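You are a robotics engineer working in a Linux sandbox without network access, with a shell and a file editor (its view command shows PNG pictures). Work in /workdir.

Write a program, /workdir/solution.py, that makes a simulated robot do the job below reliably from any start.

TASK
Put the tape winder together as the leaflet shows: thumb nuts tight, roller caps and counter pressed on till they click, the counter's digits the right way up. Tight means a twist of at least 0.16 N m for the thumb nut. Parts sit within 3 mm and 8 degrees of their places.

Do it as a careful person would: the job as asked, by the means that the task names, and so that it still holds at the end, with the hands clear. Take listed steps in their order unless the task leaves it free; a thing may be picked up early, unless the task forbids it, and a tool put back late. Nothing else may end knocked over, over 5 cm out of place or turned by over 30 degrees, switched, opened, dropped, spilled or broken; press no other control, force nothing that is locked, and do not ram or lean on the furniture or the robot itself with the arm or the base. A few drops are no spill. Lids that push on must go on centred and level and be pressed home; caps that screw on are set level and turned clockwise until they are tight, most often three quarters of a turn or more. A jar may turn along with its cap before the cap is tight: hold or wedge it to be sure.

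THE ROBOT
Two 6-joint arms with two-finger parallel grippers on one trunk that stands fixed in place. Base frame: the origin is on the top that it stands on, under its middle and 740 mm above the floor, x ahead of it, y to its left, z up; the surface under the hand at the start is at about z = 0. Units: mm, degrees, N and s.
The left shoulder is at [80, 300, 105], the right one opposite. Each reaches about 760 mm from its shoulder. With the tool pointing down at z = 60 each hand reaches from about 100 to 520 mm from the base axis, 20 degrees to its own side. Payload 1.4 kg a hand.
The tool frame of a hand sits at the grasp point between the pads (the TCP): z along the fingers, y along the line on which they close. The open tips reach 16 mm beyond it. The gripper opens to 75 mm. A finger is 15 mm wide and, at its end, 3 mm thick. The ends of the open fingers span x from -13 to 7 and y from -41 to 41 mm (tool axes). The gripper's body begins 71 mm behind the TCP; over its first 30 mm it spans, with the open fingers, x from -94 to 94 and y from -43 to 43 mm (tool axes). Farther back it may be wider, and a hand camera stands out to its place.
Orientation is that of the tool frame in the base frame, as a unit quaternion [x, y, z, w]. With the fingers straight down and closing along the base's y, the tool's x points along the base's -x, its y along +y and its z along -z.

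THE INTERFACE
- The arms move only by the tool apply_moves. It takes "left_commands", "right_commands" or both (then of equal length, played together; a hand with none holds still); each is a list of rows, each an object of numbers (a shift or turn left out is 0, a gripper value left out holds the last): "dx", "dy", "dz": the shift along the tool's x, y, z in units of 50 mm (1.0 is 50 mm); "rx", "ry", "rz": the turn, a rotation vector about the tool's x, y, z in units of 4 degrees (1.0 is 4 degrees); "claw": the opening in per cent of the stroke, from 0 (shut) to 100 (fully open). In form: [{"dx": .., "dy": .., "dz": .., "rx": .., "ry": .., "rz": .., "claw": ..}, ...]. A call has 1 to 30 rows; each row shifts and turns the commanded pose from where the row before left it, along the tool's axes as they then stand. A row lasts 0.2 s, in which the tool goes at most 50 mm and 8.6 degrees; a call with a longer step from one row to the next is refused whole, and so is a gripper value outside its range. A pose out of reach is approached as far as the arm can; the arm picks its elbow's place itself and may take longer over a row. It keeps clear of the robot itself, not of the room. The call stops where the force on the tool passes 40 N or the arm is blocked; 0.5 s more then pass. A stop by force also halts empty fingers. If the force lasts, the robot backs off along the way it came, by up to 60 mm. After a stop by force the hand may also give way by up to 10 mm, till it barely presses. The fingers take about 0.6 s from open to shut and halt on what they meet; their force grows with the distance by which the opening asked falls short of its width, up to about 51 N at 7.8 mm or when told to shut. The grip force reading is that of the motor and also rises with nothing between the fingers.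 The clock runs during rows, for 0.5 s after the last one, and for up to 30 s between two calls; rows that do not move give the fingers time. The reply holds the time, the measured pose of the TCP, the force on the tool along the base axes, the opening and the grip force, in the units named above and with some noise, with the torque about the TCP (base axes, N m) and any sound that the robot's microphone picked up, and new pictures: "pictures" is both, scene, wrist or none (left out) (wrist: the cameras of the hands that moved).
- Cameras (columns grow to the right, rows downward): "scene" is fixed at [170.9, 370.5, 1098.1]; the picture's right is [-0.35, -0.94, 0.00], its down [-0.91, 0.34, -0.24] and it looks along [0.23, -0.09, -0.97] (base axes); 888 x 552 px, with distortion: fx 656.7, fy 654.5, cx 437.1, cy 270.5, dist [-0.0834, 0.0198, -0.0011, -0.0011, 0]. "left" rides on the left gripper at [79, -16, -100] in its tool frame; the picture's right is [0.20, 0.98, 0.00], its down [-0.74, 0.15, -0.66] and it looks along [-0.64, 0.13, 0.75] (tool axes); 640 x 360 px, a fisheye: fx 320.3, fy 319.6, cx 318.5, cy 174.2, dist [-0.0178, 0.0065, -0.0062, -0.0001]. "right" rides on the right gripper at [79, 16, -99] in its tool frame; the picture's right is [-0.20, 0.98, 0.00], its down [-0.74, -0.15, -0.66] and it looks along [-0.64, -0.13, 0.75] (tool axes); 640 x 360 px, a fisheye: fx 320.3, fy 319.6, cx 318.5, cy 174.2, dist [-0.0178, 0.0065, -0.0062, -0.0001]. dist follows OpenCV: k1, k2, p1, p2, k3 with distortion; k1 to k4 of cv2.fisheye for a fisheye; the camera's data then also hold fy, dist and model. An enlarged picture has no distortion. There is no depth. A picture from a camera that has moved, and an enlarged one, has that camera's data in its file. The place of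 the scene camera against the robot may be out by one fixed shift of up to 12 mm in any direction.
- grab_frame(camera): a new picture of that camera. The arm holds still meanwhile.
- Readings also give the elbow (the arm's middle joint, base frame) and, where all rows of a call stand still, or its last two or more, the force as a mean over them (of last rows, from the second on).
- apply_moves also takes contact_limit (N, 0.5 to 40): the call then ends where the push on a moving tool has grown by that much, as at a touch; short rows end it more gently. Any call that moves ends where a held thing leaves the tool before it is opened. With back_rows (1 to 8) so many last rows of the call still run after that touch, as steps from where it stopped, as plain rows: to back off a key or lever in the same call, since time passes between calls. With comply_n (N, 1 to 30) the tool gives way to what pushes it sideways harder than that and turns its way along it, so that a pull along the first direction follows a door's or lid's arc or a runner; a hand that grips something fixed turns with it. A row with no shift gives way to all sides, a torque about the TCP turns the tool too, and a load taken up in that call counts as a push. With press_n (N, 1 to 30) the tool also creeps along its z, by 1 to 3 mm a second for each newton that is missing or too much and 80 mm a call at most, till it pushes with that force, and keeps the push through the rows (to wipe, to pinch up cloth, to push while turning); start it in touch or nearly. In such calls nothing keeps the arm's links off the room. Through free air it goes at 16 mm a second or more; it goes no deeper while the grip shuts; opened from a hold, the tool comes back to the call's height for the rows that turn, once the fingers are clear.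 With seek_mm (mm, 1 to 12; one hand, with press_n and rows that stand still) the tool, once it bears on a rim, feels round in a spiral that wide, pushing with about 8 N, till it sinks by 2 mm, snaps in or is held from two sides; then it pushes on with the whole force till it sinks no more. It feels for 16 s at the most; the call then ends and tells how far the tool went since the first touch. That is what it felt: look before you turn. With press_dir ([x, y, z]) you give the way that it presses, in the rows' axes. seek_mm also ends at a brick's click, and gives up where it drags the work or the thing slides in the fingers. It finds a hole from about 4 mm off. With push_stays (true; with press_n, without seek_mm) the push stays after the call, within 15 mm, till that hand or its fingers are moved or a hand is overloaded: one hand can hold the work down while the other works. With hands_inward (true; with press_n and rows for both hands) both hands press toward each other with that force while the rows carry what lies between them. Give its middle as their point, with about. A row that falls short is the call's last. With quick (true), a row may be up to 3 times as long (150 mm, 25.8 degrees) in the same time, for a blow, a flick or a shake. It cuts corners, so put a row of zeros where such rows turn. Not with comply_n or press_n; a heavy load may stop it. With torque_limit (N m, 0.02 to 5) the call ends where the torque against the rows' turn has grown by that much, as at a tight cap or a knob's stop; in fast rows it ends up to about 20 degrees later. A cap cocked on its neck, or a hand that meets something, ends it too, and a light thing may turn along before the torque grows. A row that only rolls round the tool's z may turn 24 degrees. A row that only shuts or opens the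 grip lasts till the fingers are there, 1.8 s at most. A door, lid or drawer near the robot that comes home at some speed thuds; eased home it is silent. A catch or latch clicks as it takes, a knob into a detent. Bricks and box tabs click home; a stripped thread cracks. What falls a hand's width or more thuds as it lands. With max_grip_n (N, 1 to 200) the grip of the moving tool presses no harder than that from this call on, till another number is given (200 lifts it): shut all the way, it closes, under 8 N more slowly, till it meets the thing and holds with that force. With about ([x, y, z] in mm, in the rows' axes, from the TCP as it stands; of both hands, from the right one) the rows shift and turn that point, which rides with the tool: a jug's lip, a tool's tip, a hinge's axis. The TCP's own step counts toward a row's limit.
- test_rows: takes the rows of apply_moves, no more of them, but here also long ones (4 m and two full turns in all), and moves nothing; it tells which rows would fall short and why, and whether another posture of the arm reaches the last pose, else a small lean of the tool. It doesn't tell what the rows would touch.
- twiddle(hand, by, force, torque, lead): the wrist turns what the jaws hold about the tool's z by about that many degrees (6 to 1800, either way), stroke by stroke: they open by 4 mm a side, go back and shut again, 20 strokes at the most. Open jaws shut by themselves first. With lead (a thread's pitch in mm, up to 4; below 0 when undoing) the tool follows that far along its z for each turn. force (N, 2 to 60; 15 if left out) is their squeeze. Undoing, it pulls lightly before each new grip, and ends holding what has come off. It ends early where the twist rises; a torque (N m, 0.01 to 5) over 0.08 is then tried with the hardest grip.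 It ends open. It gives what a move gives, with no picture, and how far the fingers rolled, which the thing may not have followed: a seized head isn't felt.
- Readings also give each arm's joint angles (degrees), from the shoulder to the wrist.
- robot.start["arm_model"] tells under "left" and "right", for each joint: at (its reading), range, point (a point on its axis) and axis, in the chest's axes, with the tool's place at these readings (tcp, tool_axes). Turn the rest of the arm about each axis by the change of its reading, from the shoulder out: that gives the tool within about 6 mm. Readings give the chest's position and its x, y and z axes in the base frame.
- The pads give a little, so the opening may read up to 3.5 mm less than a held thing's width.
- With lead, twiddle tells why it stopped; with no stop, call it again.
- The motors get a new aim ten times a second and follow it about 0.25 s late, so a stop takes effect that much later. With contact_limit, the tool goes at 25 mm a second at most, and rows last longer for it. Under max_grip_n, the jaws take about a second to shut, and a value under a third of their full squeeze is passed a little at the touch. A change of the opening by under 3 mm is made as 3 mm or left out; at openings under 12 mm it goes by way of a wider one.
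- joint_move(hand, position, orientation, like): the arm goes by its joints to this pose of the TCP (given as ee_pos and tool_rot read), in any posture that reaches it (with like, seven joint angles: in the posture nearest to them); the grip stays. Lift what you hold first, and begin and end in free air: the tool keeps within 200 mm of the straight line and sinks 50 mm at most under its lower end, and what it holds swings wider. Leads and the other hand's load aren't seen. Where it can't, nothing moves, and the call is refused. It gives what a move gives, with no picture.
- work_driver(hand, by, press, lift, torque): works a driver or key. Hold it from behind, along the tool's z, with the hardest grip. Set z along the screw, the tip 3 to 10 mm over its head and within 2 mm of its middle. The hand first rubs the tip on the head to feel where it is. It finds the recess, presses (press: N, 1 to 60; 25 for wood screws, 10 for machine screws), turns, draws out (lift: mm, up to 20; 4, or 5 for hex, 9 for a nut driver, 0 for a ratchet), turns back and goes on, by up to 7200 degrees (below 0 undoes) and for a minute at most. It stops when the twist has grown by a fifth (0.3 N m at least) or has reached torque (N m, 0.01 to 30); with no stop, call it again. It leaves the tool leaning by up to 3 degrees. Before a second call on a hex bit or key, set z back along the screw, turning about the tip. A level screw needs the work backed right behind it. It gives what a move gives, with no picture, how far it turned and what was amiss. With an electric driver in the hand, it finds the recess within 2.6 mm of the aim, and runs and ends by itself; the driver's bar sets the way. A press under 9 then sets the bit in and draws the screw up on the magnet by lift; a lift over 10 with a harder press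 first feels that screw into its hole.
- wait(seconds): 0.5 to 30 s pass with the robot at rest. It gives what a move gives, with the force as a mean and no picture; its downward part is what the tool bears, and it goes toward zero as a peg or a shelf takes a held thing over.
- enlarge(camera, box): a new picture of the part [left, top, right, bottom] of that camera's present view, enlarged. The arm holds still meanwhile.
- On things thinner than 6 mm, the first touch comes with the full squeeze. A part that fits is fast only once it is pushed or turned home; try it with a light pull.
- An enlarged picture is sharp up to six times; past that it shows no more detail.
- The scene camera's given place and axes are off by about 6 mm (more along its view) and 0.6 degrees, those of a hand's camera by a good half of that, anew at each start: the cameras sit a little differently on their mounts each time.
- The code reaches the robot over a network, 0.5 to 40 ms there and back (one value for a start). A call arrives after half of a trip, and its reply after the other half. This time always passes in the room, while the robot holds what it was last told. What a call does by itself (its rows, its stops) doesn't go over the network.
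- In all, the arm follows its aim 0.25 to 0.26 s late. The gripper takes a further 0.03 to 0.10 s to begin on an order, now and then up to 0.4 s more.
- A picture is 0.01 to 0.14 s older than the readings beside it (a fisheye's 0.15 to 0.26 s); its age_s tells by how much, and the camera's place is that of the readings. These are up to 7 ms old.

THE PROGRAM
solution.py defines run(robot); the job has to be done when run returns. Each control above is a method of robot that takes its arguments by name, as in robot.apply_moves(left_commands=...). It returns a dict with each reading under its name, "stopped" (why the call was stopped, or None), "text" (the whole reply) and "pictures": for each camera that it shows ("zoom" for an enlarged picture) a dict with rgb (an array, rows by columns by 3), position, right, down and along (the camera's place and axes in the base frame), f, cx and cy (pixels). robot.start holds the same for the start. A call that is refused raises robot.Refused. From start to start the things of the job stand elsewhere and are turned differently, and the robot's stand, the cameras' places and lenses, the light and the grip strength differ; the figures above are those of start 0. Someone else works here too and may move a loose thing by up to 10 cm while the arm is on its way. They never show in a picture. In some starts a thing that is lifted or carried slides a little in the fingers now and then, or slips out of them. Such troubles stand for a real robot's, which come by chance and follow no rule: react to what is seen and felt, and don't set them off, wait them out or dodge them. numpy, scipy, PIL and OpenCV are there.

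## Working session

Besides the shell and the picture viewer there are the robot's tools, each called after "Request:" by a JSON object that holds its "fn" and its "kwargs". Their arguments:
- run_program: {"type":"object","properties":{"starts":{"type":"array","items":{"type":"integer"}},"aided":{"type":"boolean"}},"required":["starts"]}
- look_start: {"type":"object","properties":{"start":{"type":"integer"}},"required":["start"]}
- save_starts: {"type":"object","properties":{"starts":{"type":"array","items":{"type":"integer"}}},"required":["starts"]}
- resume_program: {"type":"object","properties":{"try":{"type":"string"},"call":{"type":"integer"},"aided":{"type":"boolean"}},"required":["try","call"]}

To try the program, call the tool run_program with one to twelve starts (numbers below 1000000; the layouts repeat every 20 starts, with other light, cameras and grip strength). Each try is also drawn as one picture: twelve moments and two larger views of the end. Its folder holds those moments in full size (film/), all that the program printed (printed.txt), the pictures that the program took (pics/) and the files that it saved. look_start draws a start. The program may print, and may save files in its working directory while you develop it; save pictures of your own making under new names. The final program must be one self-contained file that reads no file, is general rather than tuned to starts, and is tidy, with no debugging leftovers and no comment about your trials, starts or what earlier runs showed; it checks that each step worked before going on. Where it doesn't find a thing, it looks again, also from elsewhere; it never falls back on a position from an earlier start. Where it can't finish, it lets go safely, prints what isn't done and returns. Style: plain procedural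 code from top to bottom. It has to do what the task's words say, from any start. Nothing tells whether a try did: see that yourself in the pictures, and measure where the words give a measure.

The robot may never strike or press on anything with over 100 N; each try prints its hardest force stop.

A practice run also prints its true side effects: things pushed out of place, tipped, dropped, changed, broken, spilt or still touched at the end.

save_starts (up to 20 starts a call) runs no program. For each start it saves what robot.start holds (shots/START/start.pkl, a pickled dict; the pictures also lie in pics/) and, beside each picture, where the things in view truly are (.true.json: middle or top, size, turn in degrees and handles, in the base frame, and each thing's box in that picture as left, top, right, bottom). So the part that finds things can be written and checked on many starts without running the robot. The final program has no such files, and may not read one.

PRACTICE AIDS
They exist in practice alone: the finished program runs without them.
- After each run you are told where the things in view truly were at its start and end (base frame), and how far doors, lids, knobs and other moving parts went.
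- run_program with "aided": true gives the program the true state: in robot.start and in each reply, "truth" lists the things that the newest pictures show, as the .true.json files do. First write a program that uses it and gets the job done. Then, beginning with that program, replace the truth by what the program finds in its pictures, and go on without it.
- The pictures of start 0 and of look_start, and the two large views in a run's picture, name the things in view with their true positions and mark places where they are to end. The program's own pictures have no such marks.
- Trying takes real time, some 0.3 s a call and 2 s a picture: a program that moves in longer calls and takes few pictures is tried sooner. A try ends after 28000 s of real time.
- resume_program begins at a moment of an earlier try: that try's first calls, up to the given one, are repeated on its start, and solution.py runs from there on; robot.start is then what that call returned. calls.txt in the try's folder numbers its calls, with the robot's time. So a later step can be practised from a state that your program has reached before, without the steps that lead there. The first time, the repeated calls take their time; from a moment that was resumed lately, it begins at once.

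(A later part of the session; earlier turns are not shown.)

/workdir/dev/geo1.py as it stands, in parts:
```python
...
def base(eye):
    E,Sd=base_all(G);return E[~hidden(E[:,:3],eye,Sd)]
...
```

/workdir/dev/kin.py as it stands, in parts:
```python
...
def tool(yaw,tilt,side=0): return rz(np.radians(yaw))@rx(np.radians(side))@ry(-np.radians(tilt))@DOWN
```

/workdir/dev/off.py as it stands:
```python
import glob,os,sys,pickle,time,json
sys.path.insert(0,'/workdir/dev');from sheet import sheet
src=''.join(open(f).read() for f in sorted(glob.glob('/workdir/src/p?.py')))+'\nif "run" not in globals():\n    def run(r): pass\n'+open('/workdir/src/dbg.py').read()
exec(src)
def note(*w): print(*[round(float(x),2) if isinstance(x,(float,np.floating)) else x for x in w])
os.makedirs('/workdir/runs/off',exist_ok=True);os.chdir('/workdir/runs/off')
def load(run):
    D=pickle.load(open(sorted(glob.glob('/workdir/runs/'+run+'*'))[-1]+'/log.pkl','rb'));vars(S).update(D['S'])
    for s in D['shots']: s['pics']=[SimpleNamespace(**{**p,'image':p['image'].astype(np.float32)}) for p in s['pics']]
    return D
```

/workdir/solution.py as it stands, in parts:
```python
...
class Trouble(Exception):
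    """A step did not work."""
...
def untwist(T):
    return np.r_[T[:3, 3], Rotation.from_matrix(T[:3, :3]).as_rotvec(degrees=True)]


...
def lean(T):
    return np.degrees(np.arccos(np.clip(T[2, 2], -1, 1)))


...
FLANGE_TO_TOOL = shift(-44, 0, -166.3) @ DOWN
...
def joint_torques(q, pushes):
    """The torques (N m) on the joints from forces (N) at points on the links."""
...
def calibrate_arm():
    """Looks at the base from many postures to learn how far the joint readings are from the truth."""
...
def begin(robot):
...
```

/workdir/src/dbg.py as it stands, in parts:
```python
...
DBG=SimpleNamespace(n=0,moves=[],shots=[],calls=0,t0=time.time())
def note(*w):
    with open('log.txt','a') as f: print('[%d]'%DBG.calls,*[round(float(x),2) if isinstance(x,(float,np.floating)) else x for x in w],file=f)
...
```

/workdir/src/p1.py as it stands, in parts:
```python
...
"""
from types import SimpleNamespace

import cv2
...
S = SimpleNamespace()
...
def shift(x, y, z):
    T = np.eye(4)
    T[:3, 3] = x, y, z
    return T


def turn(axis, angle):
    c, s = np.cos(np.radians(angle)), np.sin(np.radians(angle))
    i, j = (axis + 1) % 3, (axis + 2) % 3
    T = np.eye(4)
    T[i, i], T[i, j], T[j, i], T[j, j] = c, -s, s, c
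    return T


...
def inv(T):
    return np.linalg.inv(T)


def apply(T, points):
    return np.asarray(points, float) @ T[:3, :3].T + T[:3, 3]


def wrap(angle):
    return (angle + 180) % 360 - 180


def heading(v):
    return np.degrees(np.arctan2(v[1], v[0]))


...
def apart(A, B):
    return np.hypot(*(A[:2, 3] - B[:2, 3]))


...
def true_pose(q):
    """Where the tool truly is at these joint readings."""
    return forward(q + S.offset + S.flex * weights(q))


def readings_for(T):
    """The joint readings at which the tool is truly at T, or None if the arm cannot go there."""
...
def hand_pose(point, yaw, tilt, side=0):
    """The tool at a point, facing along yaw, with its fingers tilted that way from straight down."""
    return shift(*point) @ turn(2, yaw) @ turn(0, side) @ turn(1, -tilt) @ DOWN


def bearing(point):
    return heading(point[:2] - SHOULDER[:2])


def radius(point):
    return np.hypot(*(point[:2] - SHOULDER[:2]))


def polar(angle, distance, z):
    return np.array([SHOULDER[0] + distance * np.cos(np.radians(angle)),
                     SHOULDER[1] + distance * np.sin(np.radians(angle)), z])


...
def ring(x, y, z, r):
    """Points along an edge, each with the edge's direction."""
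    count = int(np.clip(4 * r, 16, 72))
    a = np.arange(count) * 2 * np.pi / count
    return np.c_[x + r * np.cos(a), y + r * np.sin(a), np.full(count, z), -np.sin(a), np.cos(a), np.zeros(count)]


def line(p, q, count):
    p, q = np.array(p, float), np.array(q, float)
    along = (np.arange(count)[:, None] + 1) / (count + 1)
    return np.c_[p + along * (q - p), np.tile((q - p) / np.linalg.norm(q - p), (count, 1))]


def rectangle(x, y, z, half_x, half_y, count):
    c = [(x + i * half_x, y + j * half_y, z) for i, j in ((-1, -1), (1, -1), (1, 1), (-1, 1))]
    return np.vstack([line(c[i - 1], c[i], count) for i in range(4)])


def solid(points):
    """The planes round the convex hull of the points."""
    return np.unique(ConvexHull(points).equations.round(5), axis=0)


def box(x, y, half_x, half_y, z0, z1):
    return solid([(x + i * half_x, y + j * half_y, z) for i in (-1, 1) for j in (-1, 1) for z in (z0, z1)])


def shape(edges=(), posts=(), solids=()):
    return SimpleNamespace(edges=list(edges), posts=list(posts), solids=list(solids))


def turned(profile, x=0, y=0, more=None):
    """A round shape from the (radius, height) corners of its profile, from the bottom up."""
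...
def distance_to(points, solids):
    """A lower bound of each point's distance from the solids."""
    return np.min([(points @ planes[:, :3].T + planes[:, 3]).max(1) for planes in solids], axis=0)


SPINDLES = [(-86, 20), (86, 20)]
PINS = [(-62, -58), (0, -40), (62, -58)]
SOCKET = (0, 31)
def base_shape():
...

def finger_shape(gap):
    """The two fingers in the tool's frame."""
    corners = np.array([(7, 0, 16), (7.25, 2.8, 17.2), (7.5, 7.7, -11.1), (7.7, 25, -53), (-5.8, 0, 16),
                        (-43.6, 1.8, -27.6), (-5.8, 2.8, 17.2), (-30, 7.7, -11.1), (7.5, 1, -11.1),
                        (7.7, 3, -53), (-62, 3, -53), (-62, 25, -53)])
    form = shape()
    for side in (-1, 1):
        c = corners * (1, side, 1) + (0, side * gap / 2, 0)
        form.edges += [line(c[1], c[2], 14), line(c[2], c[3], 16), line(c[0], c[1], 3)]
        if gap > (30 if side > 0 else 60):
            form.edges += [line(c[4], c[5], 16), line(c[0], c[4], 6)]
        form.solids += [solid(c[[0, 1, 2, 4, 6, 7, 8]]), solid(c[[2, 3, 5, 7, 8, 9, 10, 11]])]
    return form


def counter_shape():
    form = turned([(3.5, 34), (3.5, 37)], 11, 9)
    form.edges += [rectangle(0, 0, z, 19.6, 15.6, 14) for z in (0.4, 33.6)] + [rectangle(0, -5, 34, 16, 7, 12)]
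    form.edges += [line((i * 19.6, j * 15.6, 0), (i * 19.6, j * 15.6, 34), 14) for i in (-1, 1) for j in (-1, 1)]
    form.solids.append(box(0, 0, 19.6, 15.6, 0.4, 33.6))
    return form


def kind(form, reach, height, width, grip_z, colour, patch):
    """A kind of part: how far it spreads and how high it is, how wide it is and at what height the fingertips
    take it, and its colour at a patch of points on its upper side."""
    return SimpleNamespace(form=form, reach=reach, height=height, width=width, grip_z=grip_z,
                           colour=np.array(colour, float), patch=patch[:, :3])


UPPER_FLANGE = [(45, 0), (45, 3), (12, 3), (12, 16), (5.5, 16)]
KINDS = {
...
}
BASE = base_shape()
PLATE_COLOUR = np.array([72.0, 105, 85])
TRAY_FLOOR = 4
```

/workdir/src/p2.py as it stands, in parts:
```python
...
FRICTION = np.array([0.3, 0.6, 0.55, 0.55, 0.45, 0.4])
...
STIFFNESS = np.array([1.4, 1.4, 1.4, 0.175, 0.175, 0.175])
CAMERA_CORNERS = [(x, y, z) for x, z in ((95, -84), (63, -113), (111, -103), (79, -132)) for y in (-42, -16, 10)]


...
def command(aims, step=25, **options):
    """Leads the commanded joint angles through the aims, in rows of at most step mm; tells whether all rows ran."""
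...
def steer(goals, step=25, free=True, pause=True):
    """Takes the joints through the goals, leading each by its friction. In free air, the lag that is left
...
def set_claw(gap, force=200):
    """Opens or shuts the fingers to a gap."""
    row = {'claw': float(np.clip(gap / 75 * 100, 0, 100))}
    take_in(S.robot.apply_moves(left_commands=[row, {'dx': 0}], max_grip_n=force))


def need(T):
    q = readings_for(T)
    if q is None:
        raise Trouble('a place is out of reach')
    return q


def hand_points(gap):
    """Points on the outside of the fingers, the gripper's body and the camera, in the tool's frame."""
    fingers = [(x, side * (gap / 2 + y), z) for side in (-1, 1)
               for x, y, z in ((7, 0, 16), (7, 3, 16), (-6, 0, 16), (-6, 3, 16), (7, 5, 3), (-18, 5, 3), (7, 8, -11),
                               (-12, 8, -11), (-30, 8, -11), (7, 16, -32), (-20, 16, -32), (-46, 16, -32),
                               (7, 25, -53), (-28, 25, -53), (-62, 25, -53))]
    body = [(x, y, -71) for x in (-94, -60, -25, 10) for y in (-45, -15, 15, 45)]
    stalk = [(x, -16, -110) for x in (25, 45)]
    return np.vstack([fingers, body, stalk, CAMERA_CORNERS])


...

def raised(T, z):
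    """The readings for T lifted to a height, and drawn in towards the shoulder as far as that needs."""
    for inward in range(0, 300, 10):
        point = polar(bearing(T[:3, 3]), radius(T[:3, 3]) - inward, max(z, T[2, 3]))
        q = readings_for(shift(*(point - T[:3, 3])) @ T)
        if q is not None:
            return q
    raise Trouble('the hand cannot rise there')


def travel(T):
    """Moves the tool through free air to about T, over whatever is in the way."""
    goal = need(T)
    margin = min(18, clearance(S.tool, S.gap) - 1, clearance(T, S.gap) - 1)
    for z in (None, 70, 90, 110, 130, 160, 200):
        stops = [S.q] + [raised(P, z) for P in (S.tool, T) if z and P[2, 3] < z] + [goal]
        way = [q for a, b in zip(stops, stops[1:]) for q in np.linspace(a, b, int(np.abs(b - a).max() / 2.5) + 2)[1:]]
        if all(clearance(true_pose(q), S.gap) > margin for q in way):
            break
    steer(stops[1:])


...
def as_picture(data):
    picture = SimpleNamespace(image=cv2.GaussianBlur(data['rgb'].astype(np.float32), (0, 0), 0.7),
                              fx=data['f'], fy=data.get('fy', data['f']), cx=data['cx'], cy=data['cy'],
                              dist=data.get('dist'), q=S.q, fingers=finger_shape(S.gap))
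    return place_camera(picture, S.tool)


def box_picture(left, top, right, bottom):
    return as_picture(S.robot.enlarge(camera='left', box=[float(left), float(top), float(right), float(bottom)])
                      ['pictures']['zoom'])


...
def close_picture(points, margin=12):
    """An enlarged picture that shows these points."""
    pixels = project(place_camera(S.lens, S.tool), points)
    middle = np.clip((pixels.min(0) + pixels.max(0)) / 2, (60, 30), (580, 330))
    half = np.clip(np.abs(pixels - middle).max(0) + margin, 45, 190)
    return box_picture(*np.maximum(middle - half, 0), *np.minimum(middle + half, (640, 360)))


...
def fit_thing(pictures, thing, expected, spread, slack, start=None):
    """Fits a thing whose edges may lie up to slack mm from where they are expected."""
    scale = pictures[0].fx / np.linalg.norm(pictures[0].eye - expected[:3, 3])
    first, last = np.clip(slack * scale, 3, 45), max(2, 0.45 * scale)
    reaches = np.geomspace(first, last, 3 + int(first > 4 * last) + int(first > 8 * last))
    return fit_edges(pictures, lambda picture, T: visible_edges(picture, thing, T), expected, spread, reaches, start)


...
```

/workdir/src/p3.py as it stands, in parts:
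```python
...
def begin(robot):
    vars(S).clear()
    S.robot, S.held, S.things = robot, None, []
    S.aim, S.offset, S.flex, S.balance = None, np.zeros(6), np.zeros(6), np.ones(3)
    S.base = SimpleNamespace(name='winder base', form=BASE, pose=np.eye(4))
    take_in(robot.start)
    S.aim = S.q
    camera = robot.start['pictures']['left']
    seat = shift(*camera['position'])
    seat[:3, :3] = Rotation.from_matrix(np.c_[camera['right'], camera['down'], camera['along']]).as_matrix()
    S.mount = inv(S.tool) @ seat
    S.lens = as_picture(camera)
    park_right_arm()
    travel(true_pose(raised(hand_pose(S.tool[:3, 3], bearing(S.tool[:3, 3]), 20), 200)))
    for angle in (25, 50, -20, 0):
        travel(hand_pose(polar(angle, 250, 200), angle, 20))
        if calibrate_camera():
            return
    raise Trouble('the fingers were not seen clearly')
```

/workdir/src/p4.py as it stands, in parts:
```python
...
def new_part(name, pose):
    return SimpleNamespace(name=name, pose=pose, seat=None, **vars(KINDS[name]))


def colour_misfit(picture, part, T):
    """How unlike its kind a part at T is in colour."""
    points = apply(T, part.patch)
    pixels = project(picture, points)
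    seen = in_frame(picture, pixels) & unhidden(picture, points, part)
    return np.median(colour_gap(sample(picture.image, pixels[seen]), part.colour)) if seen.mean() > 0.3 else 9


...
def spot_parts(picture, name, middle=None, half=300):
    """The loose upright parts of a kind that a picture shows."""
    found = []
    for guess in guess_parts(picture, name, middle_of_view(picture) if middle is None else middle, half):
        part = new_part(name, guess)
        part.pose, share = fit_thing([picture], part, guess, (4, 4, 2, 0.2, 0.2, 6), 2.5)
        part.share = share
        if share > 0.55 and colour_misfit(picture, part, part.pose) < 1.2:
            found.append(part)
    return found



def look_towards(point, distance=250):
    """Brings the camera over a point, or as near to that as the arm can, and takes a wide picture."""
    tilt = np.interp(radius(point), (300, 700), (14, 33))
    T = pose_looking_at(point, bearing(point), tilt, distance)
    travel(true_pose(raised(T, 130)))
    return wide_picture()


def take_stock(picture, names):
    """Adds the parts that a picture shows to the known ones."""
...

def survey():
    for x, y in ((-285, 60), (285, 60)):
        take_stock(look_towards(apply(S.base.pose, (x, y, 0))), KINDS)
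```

View /workdir/start0/pics/000_scene.png

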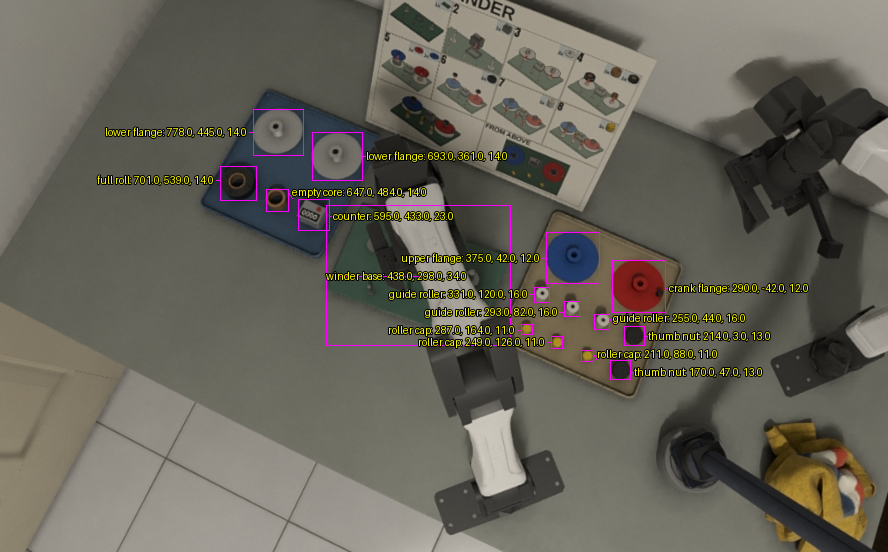

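```bash
cd /workdir; python3 - <<'E'
import re
p=open('src/p1.py').read()
p=p.replace('from types import SimpleNamespace\n','from functools import lru_cache\nfrom types import SimpleNamespace\n')
p=p.replace('def finger_shape(gap):','@lru_cache(64)\ndef finger_shape(gap):')
a=p.index('def counter_shape');b=p.index('def kind(')
p=p[:a]+'''def counter_shape():
    form = shape([ring(10, 8.5, 36.5, 4), rectangle(0, -6.6, 34.1, 16.9, 7.46, 12)], [], [box(10, 8.5, 4, 4, 33, 37)])
    form.edges += [rectangle(0, 0, z, 19.5, 15.5, 14) for z in (0.5, 33.5)]
    form.edges += [line((i * 19.5, j * 15.5, 0), (i * 19.5, j * 15.5, 34), 14) for i in (-1, 1) for j in (-1, 1)]
    form.solids.append(box(0, 0, 19.5, 15.5, 0.5, 33.5))
    return form


'''+p[b:]
a=p.index('UPPER_FLANGE =');b=p.index('BASE = base_shape()')
p=p[:a]+'''def flange_shape(height):
    return turned([(45, 0), (45, 3), (12, 3), (12, height), (5.4, height)])


KINDS = {
    'counter': kind(counter_shape(), 26, 37, 14, 40, (150, 150, 148), rectangle(-6, 9, 34, 9, 3, 5)),
    'lower flange': kind(flange_shape(20), 45, 20, 6.5, 25, (155, 155, 150), ring(0, 0, 3, 38)),
    'full roll': kind(turned([(29, 0), (29, 20), (14.55, 20), (12.65, 20)]), 29, 20, 6, 20, (42, 42, 42),
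                      ring(0, 0, 20, 23)),
    'empty core': kind(turned([(17, 0), (17, 20), (12.6, 20)]), 17, 20, 5, 10, (165, 115, 70), ring(0, 0, 20, 15)),
    'upper flange': kind(flange_shape(16), 45, 16, 5.5, 25, (35, 70, 150), ring(0, 0, 3, 30)),
    'crank flange': kind(flange_shape(16), 45, 16, 5.5, 25, (160, 35, 30), ring(0, 0, 3, 26)),
    'thumb nut': kind(turned([(8.2, 0), (8.2, 6.9), (15, 6.9), (15, 16), (13, 18)]), 15, 18, 4.5, 25, (48, 48, 48),
                      ring(0, 0, 18, 9)),
    'guide roller': kind(turned([(10, 0), (10, 24), (3.43, 24)]), 10, 24, 7, 20, (205, 205, 195), ring(0, 0, 24, 7)),
    'roller cap': kind(turned([(8, 0), (8, 12), (6, 14)]), 8, 14, 3, 35, (205, 170, 35), ring(0, 0, 14, 4)),
}
'''+p[b:]
a=p.index('def kind(');b=p.index('def flange_shape')
p=p[:a]+'''def kind(form, reach, height, grip_z, squeeze, colour, patch):
    """A kind of part: how far it spreads and how high it is, at what height and how hard the fingertips take it,
    and its colour at a patch of points on its upper side."""
    return SimpleNamespace(form=form, reach=reach, height=height, grip_z=grip_z, squeeze=squeeze,
                           colour=np.array(colour, float), patch=patch[:, :3])


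'''+p[b:]
open('src/p1.py','w').write(p)

p=open('src/p2.py').read()
p=p.replace('''CAMERA_CORNERS = [(x, y, z) for x, z in ((95, -84), (63, -113), (111, -103), (79, -132)) for y in (-42, -16, 10)]
''','''CAMERA_CORNERS = [(x, y, z) for x, z in ((95, -84), (63, -113), (111, -103), (79, -132)) for y in (-42, 10)]
BODY_CORNERS = [(x, y, z) for x in (-94, 10) for y in (-45, 45) for z in (-71, -130)]
HAND_SOLIDS = [solid(CAMERA_CORNERS), solid(BODY_CORNERS), box(40, -16, 40, 12, -130, -105)]
''')
a=p.index('def hand_points');b=p.index('def raised')
p=p[:a]+'''def edge_points(form):
    return np.vstack(form.edges)[:, :3]


def room_between(T, points, solids, thing):
    """How far a body at T, given by its outer points and its solids, stays from a thing."""
    to_thing = inv(thing.pose) @ T
    return min(distance_to(apply(to_thing, points), thing.form.solids).min(),
               distance_to(apply(inv(to_thing), edge_points(thing.form)[::2]), solids).min())


def clearance(T, gap, but=None):
    """How far the hand at T stays from the table and from the known things. The fingers, whose place is known
    better, may come closer."""
    corners, fingers = np.array(CAMERA_CORNERS + BODY_CORNERS), finger_shape(round(gap))
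    room = apply(T, corners)[:, 2].min() - RIM_HEIGHT
    for thing in S.things:
        if thing is not S.held and thing is not but:
            if apart(thing.pose, T) < thing.reach + 190:
                room = min(room, room_between(T, corners, HAND_SOLIDS, thing))
            if apart(thing.pose, T) < thing.reach + 100:
                room = min(room, 3 * room_between(T, edge_points(fingers), fingers.solids, thing))
    return room


def way_clearance(T):
    """How far the hand at T and what it holds stay from everything."""
    room = clearance(T, S.gap)
    if S.held:
        pose, points = T @ S.grip, edge_points(S.held.form)[::2]
        room = min([room, apply(pose, points)[:, 2].min() - RIM_HEIGHT] +
                   [room_between(pose, points, S.held.form.solids, thing) for thing in S.things
                    if thing is not S.held and apart(thing.pose, pose) < thing.reach + 90])
    return room


'''+p[b:]
p=p.replace('margin = min(18, clearance(S.tool, S.gap) - 1, clearance(T, S.gap) - 1)','margin = min(22, way_clearance(S.tool) - 1, way_clearance(T) - 1)')
p=p.replace('clearance(true_pose(q), S.gap) > margin','way_clearance(true_pose(q)) > margin')
p=p.replace('fingers=finger_shape(S.gap))','fingers=finger_shape(round(S.gap, 1)))')
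open('src/p2.py','w').write(p)
p=open('src/p1.py').read()
p=p.replace('TRAY_FLOOR = 4','TRAY_FLOOR, RIM_HEIGHT = 4, 12')
open('src/p1.py','w').write(p)
p=open('src/p3.py').read()
p=p.replace("form=BASE, pose=np.eye(4))","form=BASE, reach=157, pose=np.eye(4), seat=None)")
open('src/p3.py','w').write(p)
E
cat > src/p5.py <<'E'


# ---------------------------------------------------------------- planning a grasp

def grasp_pose(part, yaw, tilt, side=0):
    """The tool's pose with the part's axis between the pads and the fingertips at the part's height for that."""
    T = hand_pose((0, 0, 0), yaw, tilt, side)
    pinch = apply(T, (0.6 + 0.15 * (tilt - 20), 0, 16))
    lowest = apply(T, (7, 0, 16))[2] - abs(np.sin(np.radians(side))) * grip_width(part, yaw) / 2
    return shift(*(part.pose[:3, 3] - (pinch[0], pinch[1], lowest - part.grip_z))) @ T


def grip_width(part, yaw):
    """The part's width between fingers that face along yaw."""
    if part.name == 'counter':
        return 32 if abs(np.cos(np.radians(yaw - heading(part.pose[:3, 0])))) > 0.7 else 40
    return 24 if 'flange' in part.name else 2 * part.reach


def within_reach(T):
    """Whether the arm reaches T with something to spare."""
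    outward = polar(bearing(T[:3, 3]), 10, 0) - polar(0, 0, 0)
    return all(readings_for(shift(*spare) @ T) is not None for spare in (outward + (0, 0, 6), -outward))


def awkwardness(T, room):
    """A cost for working at T with that much room round the hand."""
    away = abs(wrap(heading(T[:3, 1]) - 90 - bearing(T[:3, 3])))
    return away / 10 + away**2 / 1000 + 1.5 * max(0, 16 - room) if room > 4 else np.inf


def plan_placing(part, grip, width, job):
    """The cost of the best way to seat a part that is held so, and its turn on the seat."""
    options = []
    for spin in [0] if job.keyed else range(0, 360, 10):
        T = S.base.pose @ job.seat @ turn(2, spin) @ inv(grip)
        if within_reach(T) and within_reach(shift(0, 0, job.top + 10) @ T):
            room = min(clearance(T, width + 12, part), clearance(shift(0, 0, job.mouth) @ T, width, part))
            options.append((awkwardness(T, room), spin))
    return min(options, default=(np.inf, 0))


def plan_grasp(part, job, steepest=40):
    """The best yaw, tilt and sideways tilt to take a part for a job, or None."""
    yaws = bearing(part.pose[:3, 3]) + np.arange(-70, 71, 10)
    if part.name == 'counter':
        yaws = heading(part.pose[:3, 0]) + np.arange(0, 360, 90)
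    options = []
    for tilt in range(10, steepest + 1, 3):
        for yaw in yaws:
            for side in (0, -5, 5, -10, 10) if part.name == 'counter' else (0,):
                T = grasp_pose(part, yaw, tilt, side)
                if within_reach(T):
                    room = clearance(T, min(75, grip_width(part, yaw) + 18), part)
                    options.append((awkwardness(T, room) + 0.5 * abs(tilt - 16) + 0.7 * abs(side), yaw, tilt, side))
    best, choice = np.inf, None
    for cost, yaw, tilt, side in sorted(options)[:25]:
        if cost < best and job:
            grip = inv(grasp_pose(part, yaw, tilt)) @ part.pose
            cost += plan_placing(part, grip, grip_width(part, yaw), job)[0]
        if cost < best:
            best, choice = cost, (yaw, tilt, side)
    S.cost = best
    return choice


def job(name, x, y, z, mouth, top=0):
    """A part's seat on the base, the height at which it meets its guide, and the height that it has to clear."""
    return SimpleNamespace(name=name, seat=shift(x, y, z), mouth=mouth - z, top=max(mouth, top) - z,
                           keyed=name in ('counter', 'crank flange'))


JOBS = ([job('counter', *SOCKET, 14, 21.75)] +
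        [job('lower flange', x, y, 17, 67) for x, y in SPINDLES] +
        [job('full roll', *SPINDLES[0], 20, 37, 67), job('empty core', *SPINDLES[1], 20, 37, 67)] +
        [job('upper flange', *SPINDLES[0], 40, 67), job('crank flange', *SPINDLES[1], 40, 67)] +
        [job('thumb nut', x, y, 56, 67) for x, y in SPINDLES] +
        [job('guide roller', x, y, 17, 51.8) for x, y in PINS] +
        [job('roller cap', x, y, 42, 51.8) for x, y in PINS])
E
cat > dev/plan1.py <<'E'
exec(open('/workdir/dev/off.py').read())
S.offset=np.zeros(6);S.flex=np.zeros(6);S.held=None
def truth(k):
    d=json.load(open('/workdir/shots/%d/pics/000_scene.true.json'%k))['things']
    S.things=[]
    for t in d:
        P=shift(t['centre'][0],t['centre'][1],t['foot_top_z'][0])@turn(2,t['yaw'])
        if t['name']=='winder base': S.base=SimpleNamespace(name=t['name'],form=BASE,reach=157,pose=P,seat=None);S.things.insert(0,S.base)
        elif t['name'] in KINDS: S.things.append(new_part(t['name'],P))
if __name__=='__main__':
  for k in eval(sys.argv[1]):
    truth(k);out=[];t0=time.time()
    for j in JOBS[:int(sys.argv[2])]:
        ps=[p for p in S.things if p.name==j.name and p.seat is None]
        if not ps: out.append('-');continue
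        p=min(ps,key=lambda p:radius(p.pose[:3,3]))
        c=plan_grasp(p,j)
        out.append('%s r%d '%(j.name[:2]+j.name[-2:],radius(p.pose[:3,3]))+('None' if c is None else '(%d,%d,%d) c%.0f'%(wrap(c[0]-bearing(p.pose[:3,3])),c[1],c[2],S.cost)))
        p.seat=j.seat;p.pose=S.base.pose@j.seat
    print(k,' | '.join(out),'%.0fs'%(time.time()-t0))
E
python3 dev/plan1.py "range(20)" 5; python3 dev/plan1.py "[0,1]" 15
```

```text
0 coer r551 (-58,19,10) c23 | loge r635 None | loge r732 None | full r684 None | emre r615 (0,37,0) c16 1s
1 coer r483 (29,16,0) c12 | loge r565 (0,28,0) c6 | loge r663 None | full r619 (0,37,0) c12 | emre r547 (0,22,0) c9 2s
2 coer r551 (31,22,-5) c18 | loge r635 None | loge r732 None | full r684 None | emre r615 (0,37,0) c16 1s
3 coer r551 (-58,19,10) c24 | loge r635 None | loge r732 None | full r684 None | emre r615 (-10,37,0) c17 0s
4 coer r509 (34,16,0) c13 | loge r598 (-10,34,0) c12 | loge r690 None | full r639 None | emre r571 (0,28,0) c12 2s
5 coer r551 (31,19,-10) c20 | loge r635 None | loge r732 None | full r684 None | emre r615 (0,37,0) c16 1s
6 coer r509 (34,16,0) c13 | loge r598 (10,34,0) c11 | loge r690 None | full r639 None | emre r571 (0,28,0) c12 1s
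7 coer r483 (29,16,0) c12 | loge r565 (-20,28,0) c9 | loge r663 None | full r619 (0,37,0) c13 | emre r547 (0,22,0) c9 2s
8 coer r551 (31,19,-10) c19 | loge r635 None | loge r732 None | full r684 None | emre r615 (0,37,0) c16 1s
9 coer r551 (31,19,-10) c19 | loge r635 None | loge r732 None | full r684 None | emre r615 (0,37,0) c16 1s
10 coer r509 (34,16,0) c14 | loge r598 (-20,34,0) c12 | loge r690 None | full r639 None | emre r571 (0,28,0) c12 2s
11 coer r483 (29,16,0) c12 | loge r565 (-20,28,0) c9 | loge r663 None | full r619 (0,37,0) c12 | emre r547 (0,22,0) c9 2s
12 coer r551 (31,19,-10) c21 | loge r635 None | loge r732 None | full r684 None | emre r615 (-10,37,0) c17 0s
13 coer r527 (26,16,-5) c14 | loge r605 (10,37,0) c14 | loge r705 None | full r665 None | emre r594 (0,34,0) c15 1s
14 coer r551 (-58,19,10) c23 | loge r635 None | loge r732 None | full r684 None | emre r615 (0,37,0) c16 0s
15 coer r551 (31,19,-10) c20 | loge r635 None | loge r732 None | full r684 None | emre r615 (0,37,0) c16 1s
16 coer r551 (31,19,-10) c20 | loge r635 None | loge r732 None | full r684 None | emre r615 (0,37,0) c16 1s
17 coer r551 (31,19,-10) c21 | loge r635 None | loge r732 None | full r684 None | emre r615 (0,37,0) c16 0s
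18 coer r483 (29,16,0) c11 | loge r565 (-20,28,0) c8 | loge r663 None | full r619 (0,37,0) c13 | emre r547 (0,22,0) c9 2s
19 coer r483 (29,16,0) c12 | loge r565 (-20,28,0) c9 | loge r663 None | full r619 (0,37,0) c13 | emre r547 (0,22,0) c9 2s
0 coer r551 (-58,19,10) c23 | loge r635 None | loge r732 None | full r684 None | emre r615 (0,37,0) c16 | upge r407 (0,16,0) c4 | crge r412 (20,16,0) c8 | thut r275 (0,16,0) c0 | thut r334 (0,16,0) c1 | guer r319 (0,16,0) c0 | guer r321 (0,16,0) c0 | guer r325 (0,16,0) c0 | roap r256 (0,16,0) c0 | roap r260 (0,16,0) c0 | roap r264 (0,16,0) c1 4s
1 coer r483 (29,16,0) c12 | loge r565 (0,28,0) c6 | loge r663 None | full r619 (0,37,0) c12 | emre r547 (0,22,0) c9 | upge r355 (0,16,0) c3 | crge r377 (20,16,0) c9 | thut r255 (0,16,0) c0 | thut r308 (0,16,0) c0 | guer r269 (0,16,0) c0 | guer r271 (0,16,0) c0 | guer r284 (0,16,0) c0 | roap r206 (0,16,0) c0 | roap r210 (0,16,0) c1 | roap r226 (0,16,0) c0 6s
```

```bash
cd /workdir; cat > src/p6.py <<'E'


# ---------------------------------------------------------------- taking a part

def joint_shifts(point, goal):
    """The turns of the waist, shoulder and wrist that bring a point on the hand to a goal, and the way in mm
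    that each of them makes up."""
    carried = apply(inv(S.tool), point)
    joints = np.eye(6)[[0, 1, 3]]
    rates = np.array([apply(true_pose(S.q + 0.1 * unit), carried) - point for unit in joints]).T / 0.1
    turns = np.linalg.solve(rates, goal - point)
    return turns[:, None] * joints, turns * np.linalg.norm(rates, axis=0)


def nudge(turns):
    """Makes a small move. Joints stick, so each one backs off first and comes in from the same side every time."""
    goal = S.q + turns
    steer([goal - RUN_UP * (turns != 0), goal])


def look_at_loose(part, slack):
    """Updates a loose part's pose from a close picture; tells whether it was seen there."""
    picture = close_picture(apply(part.pose, edge_points(part.form)), 2.5 * slack + 10)
    level = shift(*part.pose[:3, 3]) @ turn(2, heading(part.pose[:3, 0]))
    T, share = fit_thing([picture], part, level, (5, 5, 2, 0.2, 0.2, 6 if part.name == 'counter' else 0.01), slack)
    note('loose', part.name, T[:3, 3], 'moved', T[:3, 3] - part.pose[:3, 3], share, colour_misfit(picture, part, T))
    if share > 0.55:
        part.pose = T
    return share > 0.55


def look_in_hand(picture=None):
    """Updates the held part's pose in the fingers; tells whether it was seen there."""
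    part = S.held
    expected = S.tool @ S.grip
    picture = picture or close_picture(apply(expected, edge_points(part.form)), 20)
    T, share = fit_thing([picture], part, expected, (2, 2, 2, 2, 2, 2 if part.name == 'counter' else 0.01), 2.5)
    note('held', part.name, untwist(inv(expected) @ T), share)
    if share > 0.5:
        S.grip = inv(S.tool) @ T
    return share > 0.5


def take(part, yaw, tilt, side):
    width = grip_width(part, yaw)
    set_claw(width + 18)
    T = grasp_pose(part, yaw, tilt, side)
    travel(true_pose(raised(T, T[2, 3] + part.height - part.grip_z + 18)))
    if not look_at_loose(part, 6):
        raise Trouble('the part is not where it was')
    T = grasp_pose(part, yaw, tilt, side)
    steer([raised(T, T[2, 3] + 12), need(T)], free=False)
    for _ in range(4):
        look_at_loose(part, 3)
        miss = untwist(inv(S.tool) @ grasp_pose(part, yaw, tilt, side))
        note('grasp miss', miss)
        turns, ways = joint_shifts(S.tool[:3, 3], grasp_pose(part, yaw, tilt, side)[:3, 3])
        if abs(miss[0]) < 1.8 and abs(miss[1]) < 3 and abs(miss[2]) < 1.5:
            break
        nudge(turns[np.abs(ways) > 1].sum(0))
    set_claw(0, part.squeeze)
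    note('gap', S.gap, width, S.reply['left_finger_force'])
    if not width - 5 < S.gap < width + 2:
        raise Trouble('the fingers did not close on the part')
    if part.name != 'counter':
        part.pose = shift(*part.pose[:3, 3]) @ turn(2, yaw)
    S.held, S.grip = part, inv(S.tool) @ part.pose
    S.grip[:3, :3] = (inv(grasp_pose(part, yaw, tilt)) @ part.pose)[:3, :3]
    S.grip = shift(0, -apply(S.grip, (0, 0, part.grip_z + 5))[1], 0) @ S.grip
    steer([raised(S.tool, S.tool[2, 3] + 25)])
    if not look_in_hand():
        raise Trouble('the part was not seen in the fingers')


# ---------------------------------------------------------------- putting a part on

def look_at_work():
    """Updates the poses of the base, of all that is on it and of the held part."""
    picture = box_picture(130, 0, 510, 230)
    level = shift(*S.base.pose[:3, 3]) @ turn(2, heading(S.base.pose[:3, 0]))
    T, share = fit_thing([picture], S.base, level, (3, 3, 1.5, 0.2, 0.2, 1), 3)
    note('base', untwist(inv(level) @ T), share)
    if share > 0.5:
        S.base.pose = T
        for thing in S.things:
            if thing.seat is not None:
                thing.pose = T @ thing.seat
    if S.held:
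        look_in_hand()
    return share > 0.5


def over_seat(job, spin, height):
    """The tool's pose with the held part at a height over its seat."""
    return S.base.pose @ job.seat @ shift(0, 0, height) @ turn(2, spin) @ inv(S.grip)


def off_seat(job):
    """The held part's pose as seen from its seat."""
    return inv(S.base.pose @ job.seat) @ S.tool @ S.grip


def line_up(job, tolerance):
    """Brings the held part to where the shoulder alone will lower it onto its guide."""
    for _ in range(8):
        look_at_work()
        turns, ways = joint_shifts((S.tool @ S.grip)[:3, 3], apply(S.base.pose @ job.seat, (0, 0, job.mouth)))
        note('line up', ways, 'lean', lean(off_seat(job)))
        if np.hypot(ways[0], ways[2]) < tolerance and ways[1] > 1:
            return
        turns[1] *= (ways[1] - 5) / ways[1] * (not 2.5 < ways[1] < 9)
        nudge(turns[np.abs(ways) > (0.6 * tolerance, 0, 0.6 * tolerance)].sum(0))


def put_on(part, job):
    spin = plan_placing(part, S.grip, S.gap, job)[1]
    travel(true_pose(raised(over_seat(job, spin, job.top + 15), 0)))
    look_at_work()
    steer([need(over_seat(job, spin, height)) for height in (job.top + 6, job.mouth + 6)[job.top == job.mouth:]])
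    for _ in range(6):
        line_up(job, 0.7)
        turns, ways = joint_shifts((S.tool @ S.grip)[:3, 3], apply(S.base.pose @ job.seat, (0, 0, job.mouth)))
        steer([S.q + turns[1] * (ways[1] + 9) / ways[1]], free=False)
        note('by readings', untwist(off_seat(job)), S.reply['left_contact_force'])
        look_at_work()
        note('lowered', untwist(off_seat(job)), 'mouth', job.mouth)
        if off_seat(job)[2, 3] < job.mouth - 2:
            return spin
        steer([S.q - turns[1] * 7 / ways[1]])
    raise Trouble('the part did not find its guide')


def press(force):
    """Leads the joints so that the held part pushes straight down."""
    point = apply(FLANGE_TO_TOOL @ S.grip, (0, 0, 0))
    torques = joint_torques(S.q, [(5, (0, 0, -force), point)])
    command([S.q + torques / STIFFNESS + FRICTION * np.clip(torques / STIFFNESS, -1, 1)] * 3, step=12)


def let_go(part):
    set_claw(S.gap + 12)
    part.pose, S.held = S.tool @ S.grip, None
    steer([raised(S.tool, S.tool[2, 3] + 40)])
E
python3 - <<'E'
p=open('/workdir/src/p2.py').read()
p=p.replace("CAMERA_CORNERS = [","RUN_UP = np.array([1.1, 1.1, 0, 1.5, 0, 0])\nCAMERA_CORNERS = [",1)
open('/workdir/src/p2.py','w').write(p)
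p=open('/workdir/src/p4.py').read()
p=p[:p.index('def survey')]+'''def survey():
    """Looks for the parts on both sides of the base."""
    for x, y in ((-285, 40), (285, 20), (-285, 120), (285, 110)):
        take_stock(look_towards(apply(S.base.pose, (x, y, 0))), KINDS)
'''
p=p.replace('distance=250','distance=290').replace("    return found\n\n\n\n","    return found\n\n\n")
open('/workdir/src/p4.py','w').write(p)
E
cat > src/t5.py <<'E'
def nearest(name):
    return min([p for p in S.things if p.name==name and p.seat is None],key=lambda p:radius(p.pose[:3,3]))
def run(robot):
    DBG.draw=False
    begin(robot)
    calibrate_arm()
    survey()
    DBG.draw=DBG.keep=True
    for job in [JOBS[0],JOBS[1],JOBS[9],JOBS[12]]:
      try:
        part=nearest(job.name)
        choice=plan_grasp(part,job);note('=====',job.name,choice,S.cost)
        take(part,*choice)
        spin=put_on(part,job)
        while off_seat(job)[2,3]>8:
            h=off_seat(job)[2,3]
            steer([need(over_seat(job,spin,h-12))],free=False)
            note('down',untwist(off_seat(job)),S.reply['left_contact_force'])
            if off_seat(job)[2,3]>h-2: break
        for f in (5,10,20,30) if job.name in('counter','roller cap') else (5,):
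            press(f);note('press',f,S.reply['left_contact_force'],untwist(off_seat(job)),S.aim-S.q)
            look_at_work();note('   seen',untwist(off_seat(job)))
        command([S.q])
        let_go(part);part.seat=job.seat
        look_at_work()
      except Trouble as e:
        note('TROUBLE',e);command([S.q]);set_claw(60);S.held=None;steer([raised(S.tool,130)])
E
cat > b.sh <<'E'
cd /workdir; cat src/p?.py src/$1.py src/dbg.py > solution.py
E
sh b.sh t5
```

```text
(no output)
```

Request:
{"fn": "run_program", "kwargs": {"starts": [1]}}

```text
start 1: the program ran to its end; ended at 213 s after 197 calls; force stops 0; side effects: none; picture: runs/016_start1/film.png
truly, at the start (base frame, mm): winder base middle [373.0, 290.0, 34.0], turned -131.0 degrees; lower flange middle [707.0, 445.0, 14.0], turned -135.0 degrees; lower flange middle [622.0, 361.0, 14.0], turned -135.0 degrees; full roll middle [631.0, 539.0, 14.0], turned -135.0 degrees; upper flange middle [304.0, 42.0, 12.0], turned -135.0 degrees; empty core middle [576.0, 484.0, 14.0], turned -135.0 degrees; crank flange middle [219.0, -42.0, 12.0], turned -135.0 degrees; guide roller middle [260.0, 120.0, 16.0], turned -135.0 degrees; guide roller middle [222.0, 82.0, 16.0], turned -135.0 degrees; guide roller middle [184.0, 44.0, 16.0], turned -135.0 degrees; thumb nut middle [99.0, 47.0, 13.0], turned 135.0 degrees; thumb nut middle [143.0, 3.0, 13.0], turned 135.0 degrees; roller cap middle [216.0, 164.0, 11.0], turned 135.0 degrees; roller cap middle [178.0, 126.0, 11.0], turned 135.0 degrees; roller cap middle [140.0, 88.0, 11.0], turned 135.0 degrees; counter middle [525.0, 433.0, 23.0], turned -135.0 degrees
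truly, at the end (base frame, mm): winder base middle [373.0, 290.0, 34.0], turned -131.0 degrees; lower flange middle [707.0, 445.0, 14.0], turned -135.0 degrees; lower flange middle [445.0, 342.0, 28.0], turned -131.0 degrees; full roll middle [631.0, 539.0, 14.0], turned -135.0 degrees; upper flange middle [304.0, 43.0, 12.0], turned -135.0 degrees; empty core middle [576.0, 484.0, 14.0], turned -135.0 degrees; crank flange middle [219.0, -42.0, 12.0], turned -135.0 degrees; guide roller middle [371.0, 375.0, 30.0], turned -85.0 degrees; guide roller middle [222.0, 82.0, 16.0], turned -135.0 degrees; guide roller middle [184.0, 44.0, 16.0], turned -135.0 degrees; thumb nut middle [99.0, 47.0, 13.0], turned 135.0 degrees; thumb nut middle [143.0, 3.0, 13.0], turned 135.0 degrees; roller cap middle [370.0, 375.0, 51.0], turned -178.0 degrees; roller cap middle [179.0, 126.0, 11.0], turned 135.0 degrees; roller cap middle [141.0, 88.0, 11.0], turned 135.0 degrees; counter middle [395.0, 270.0, 33.0], turned -131.0 degrees
```

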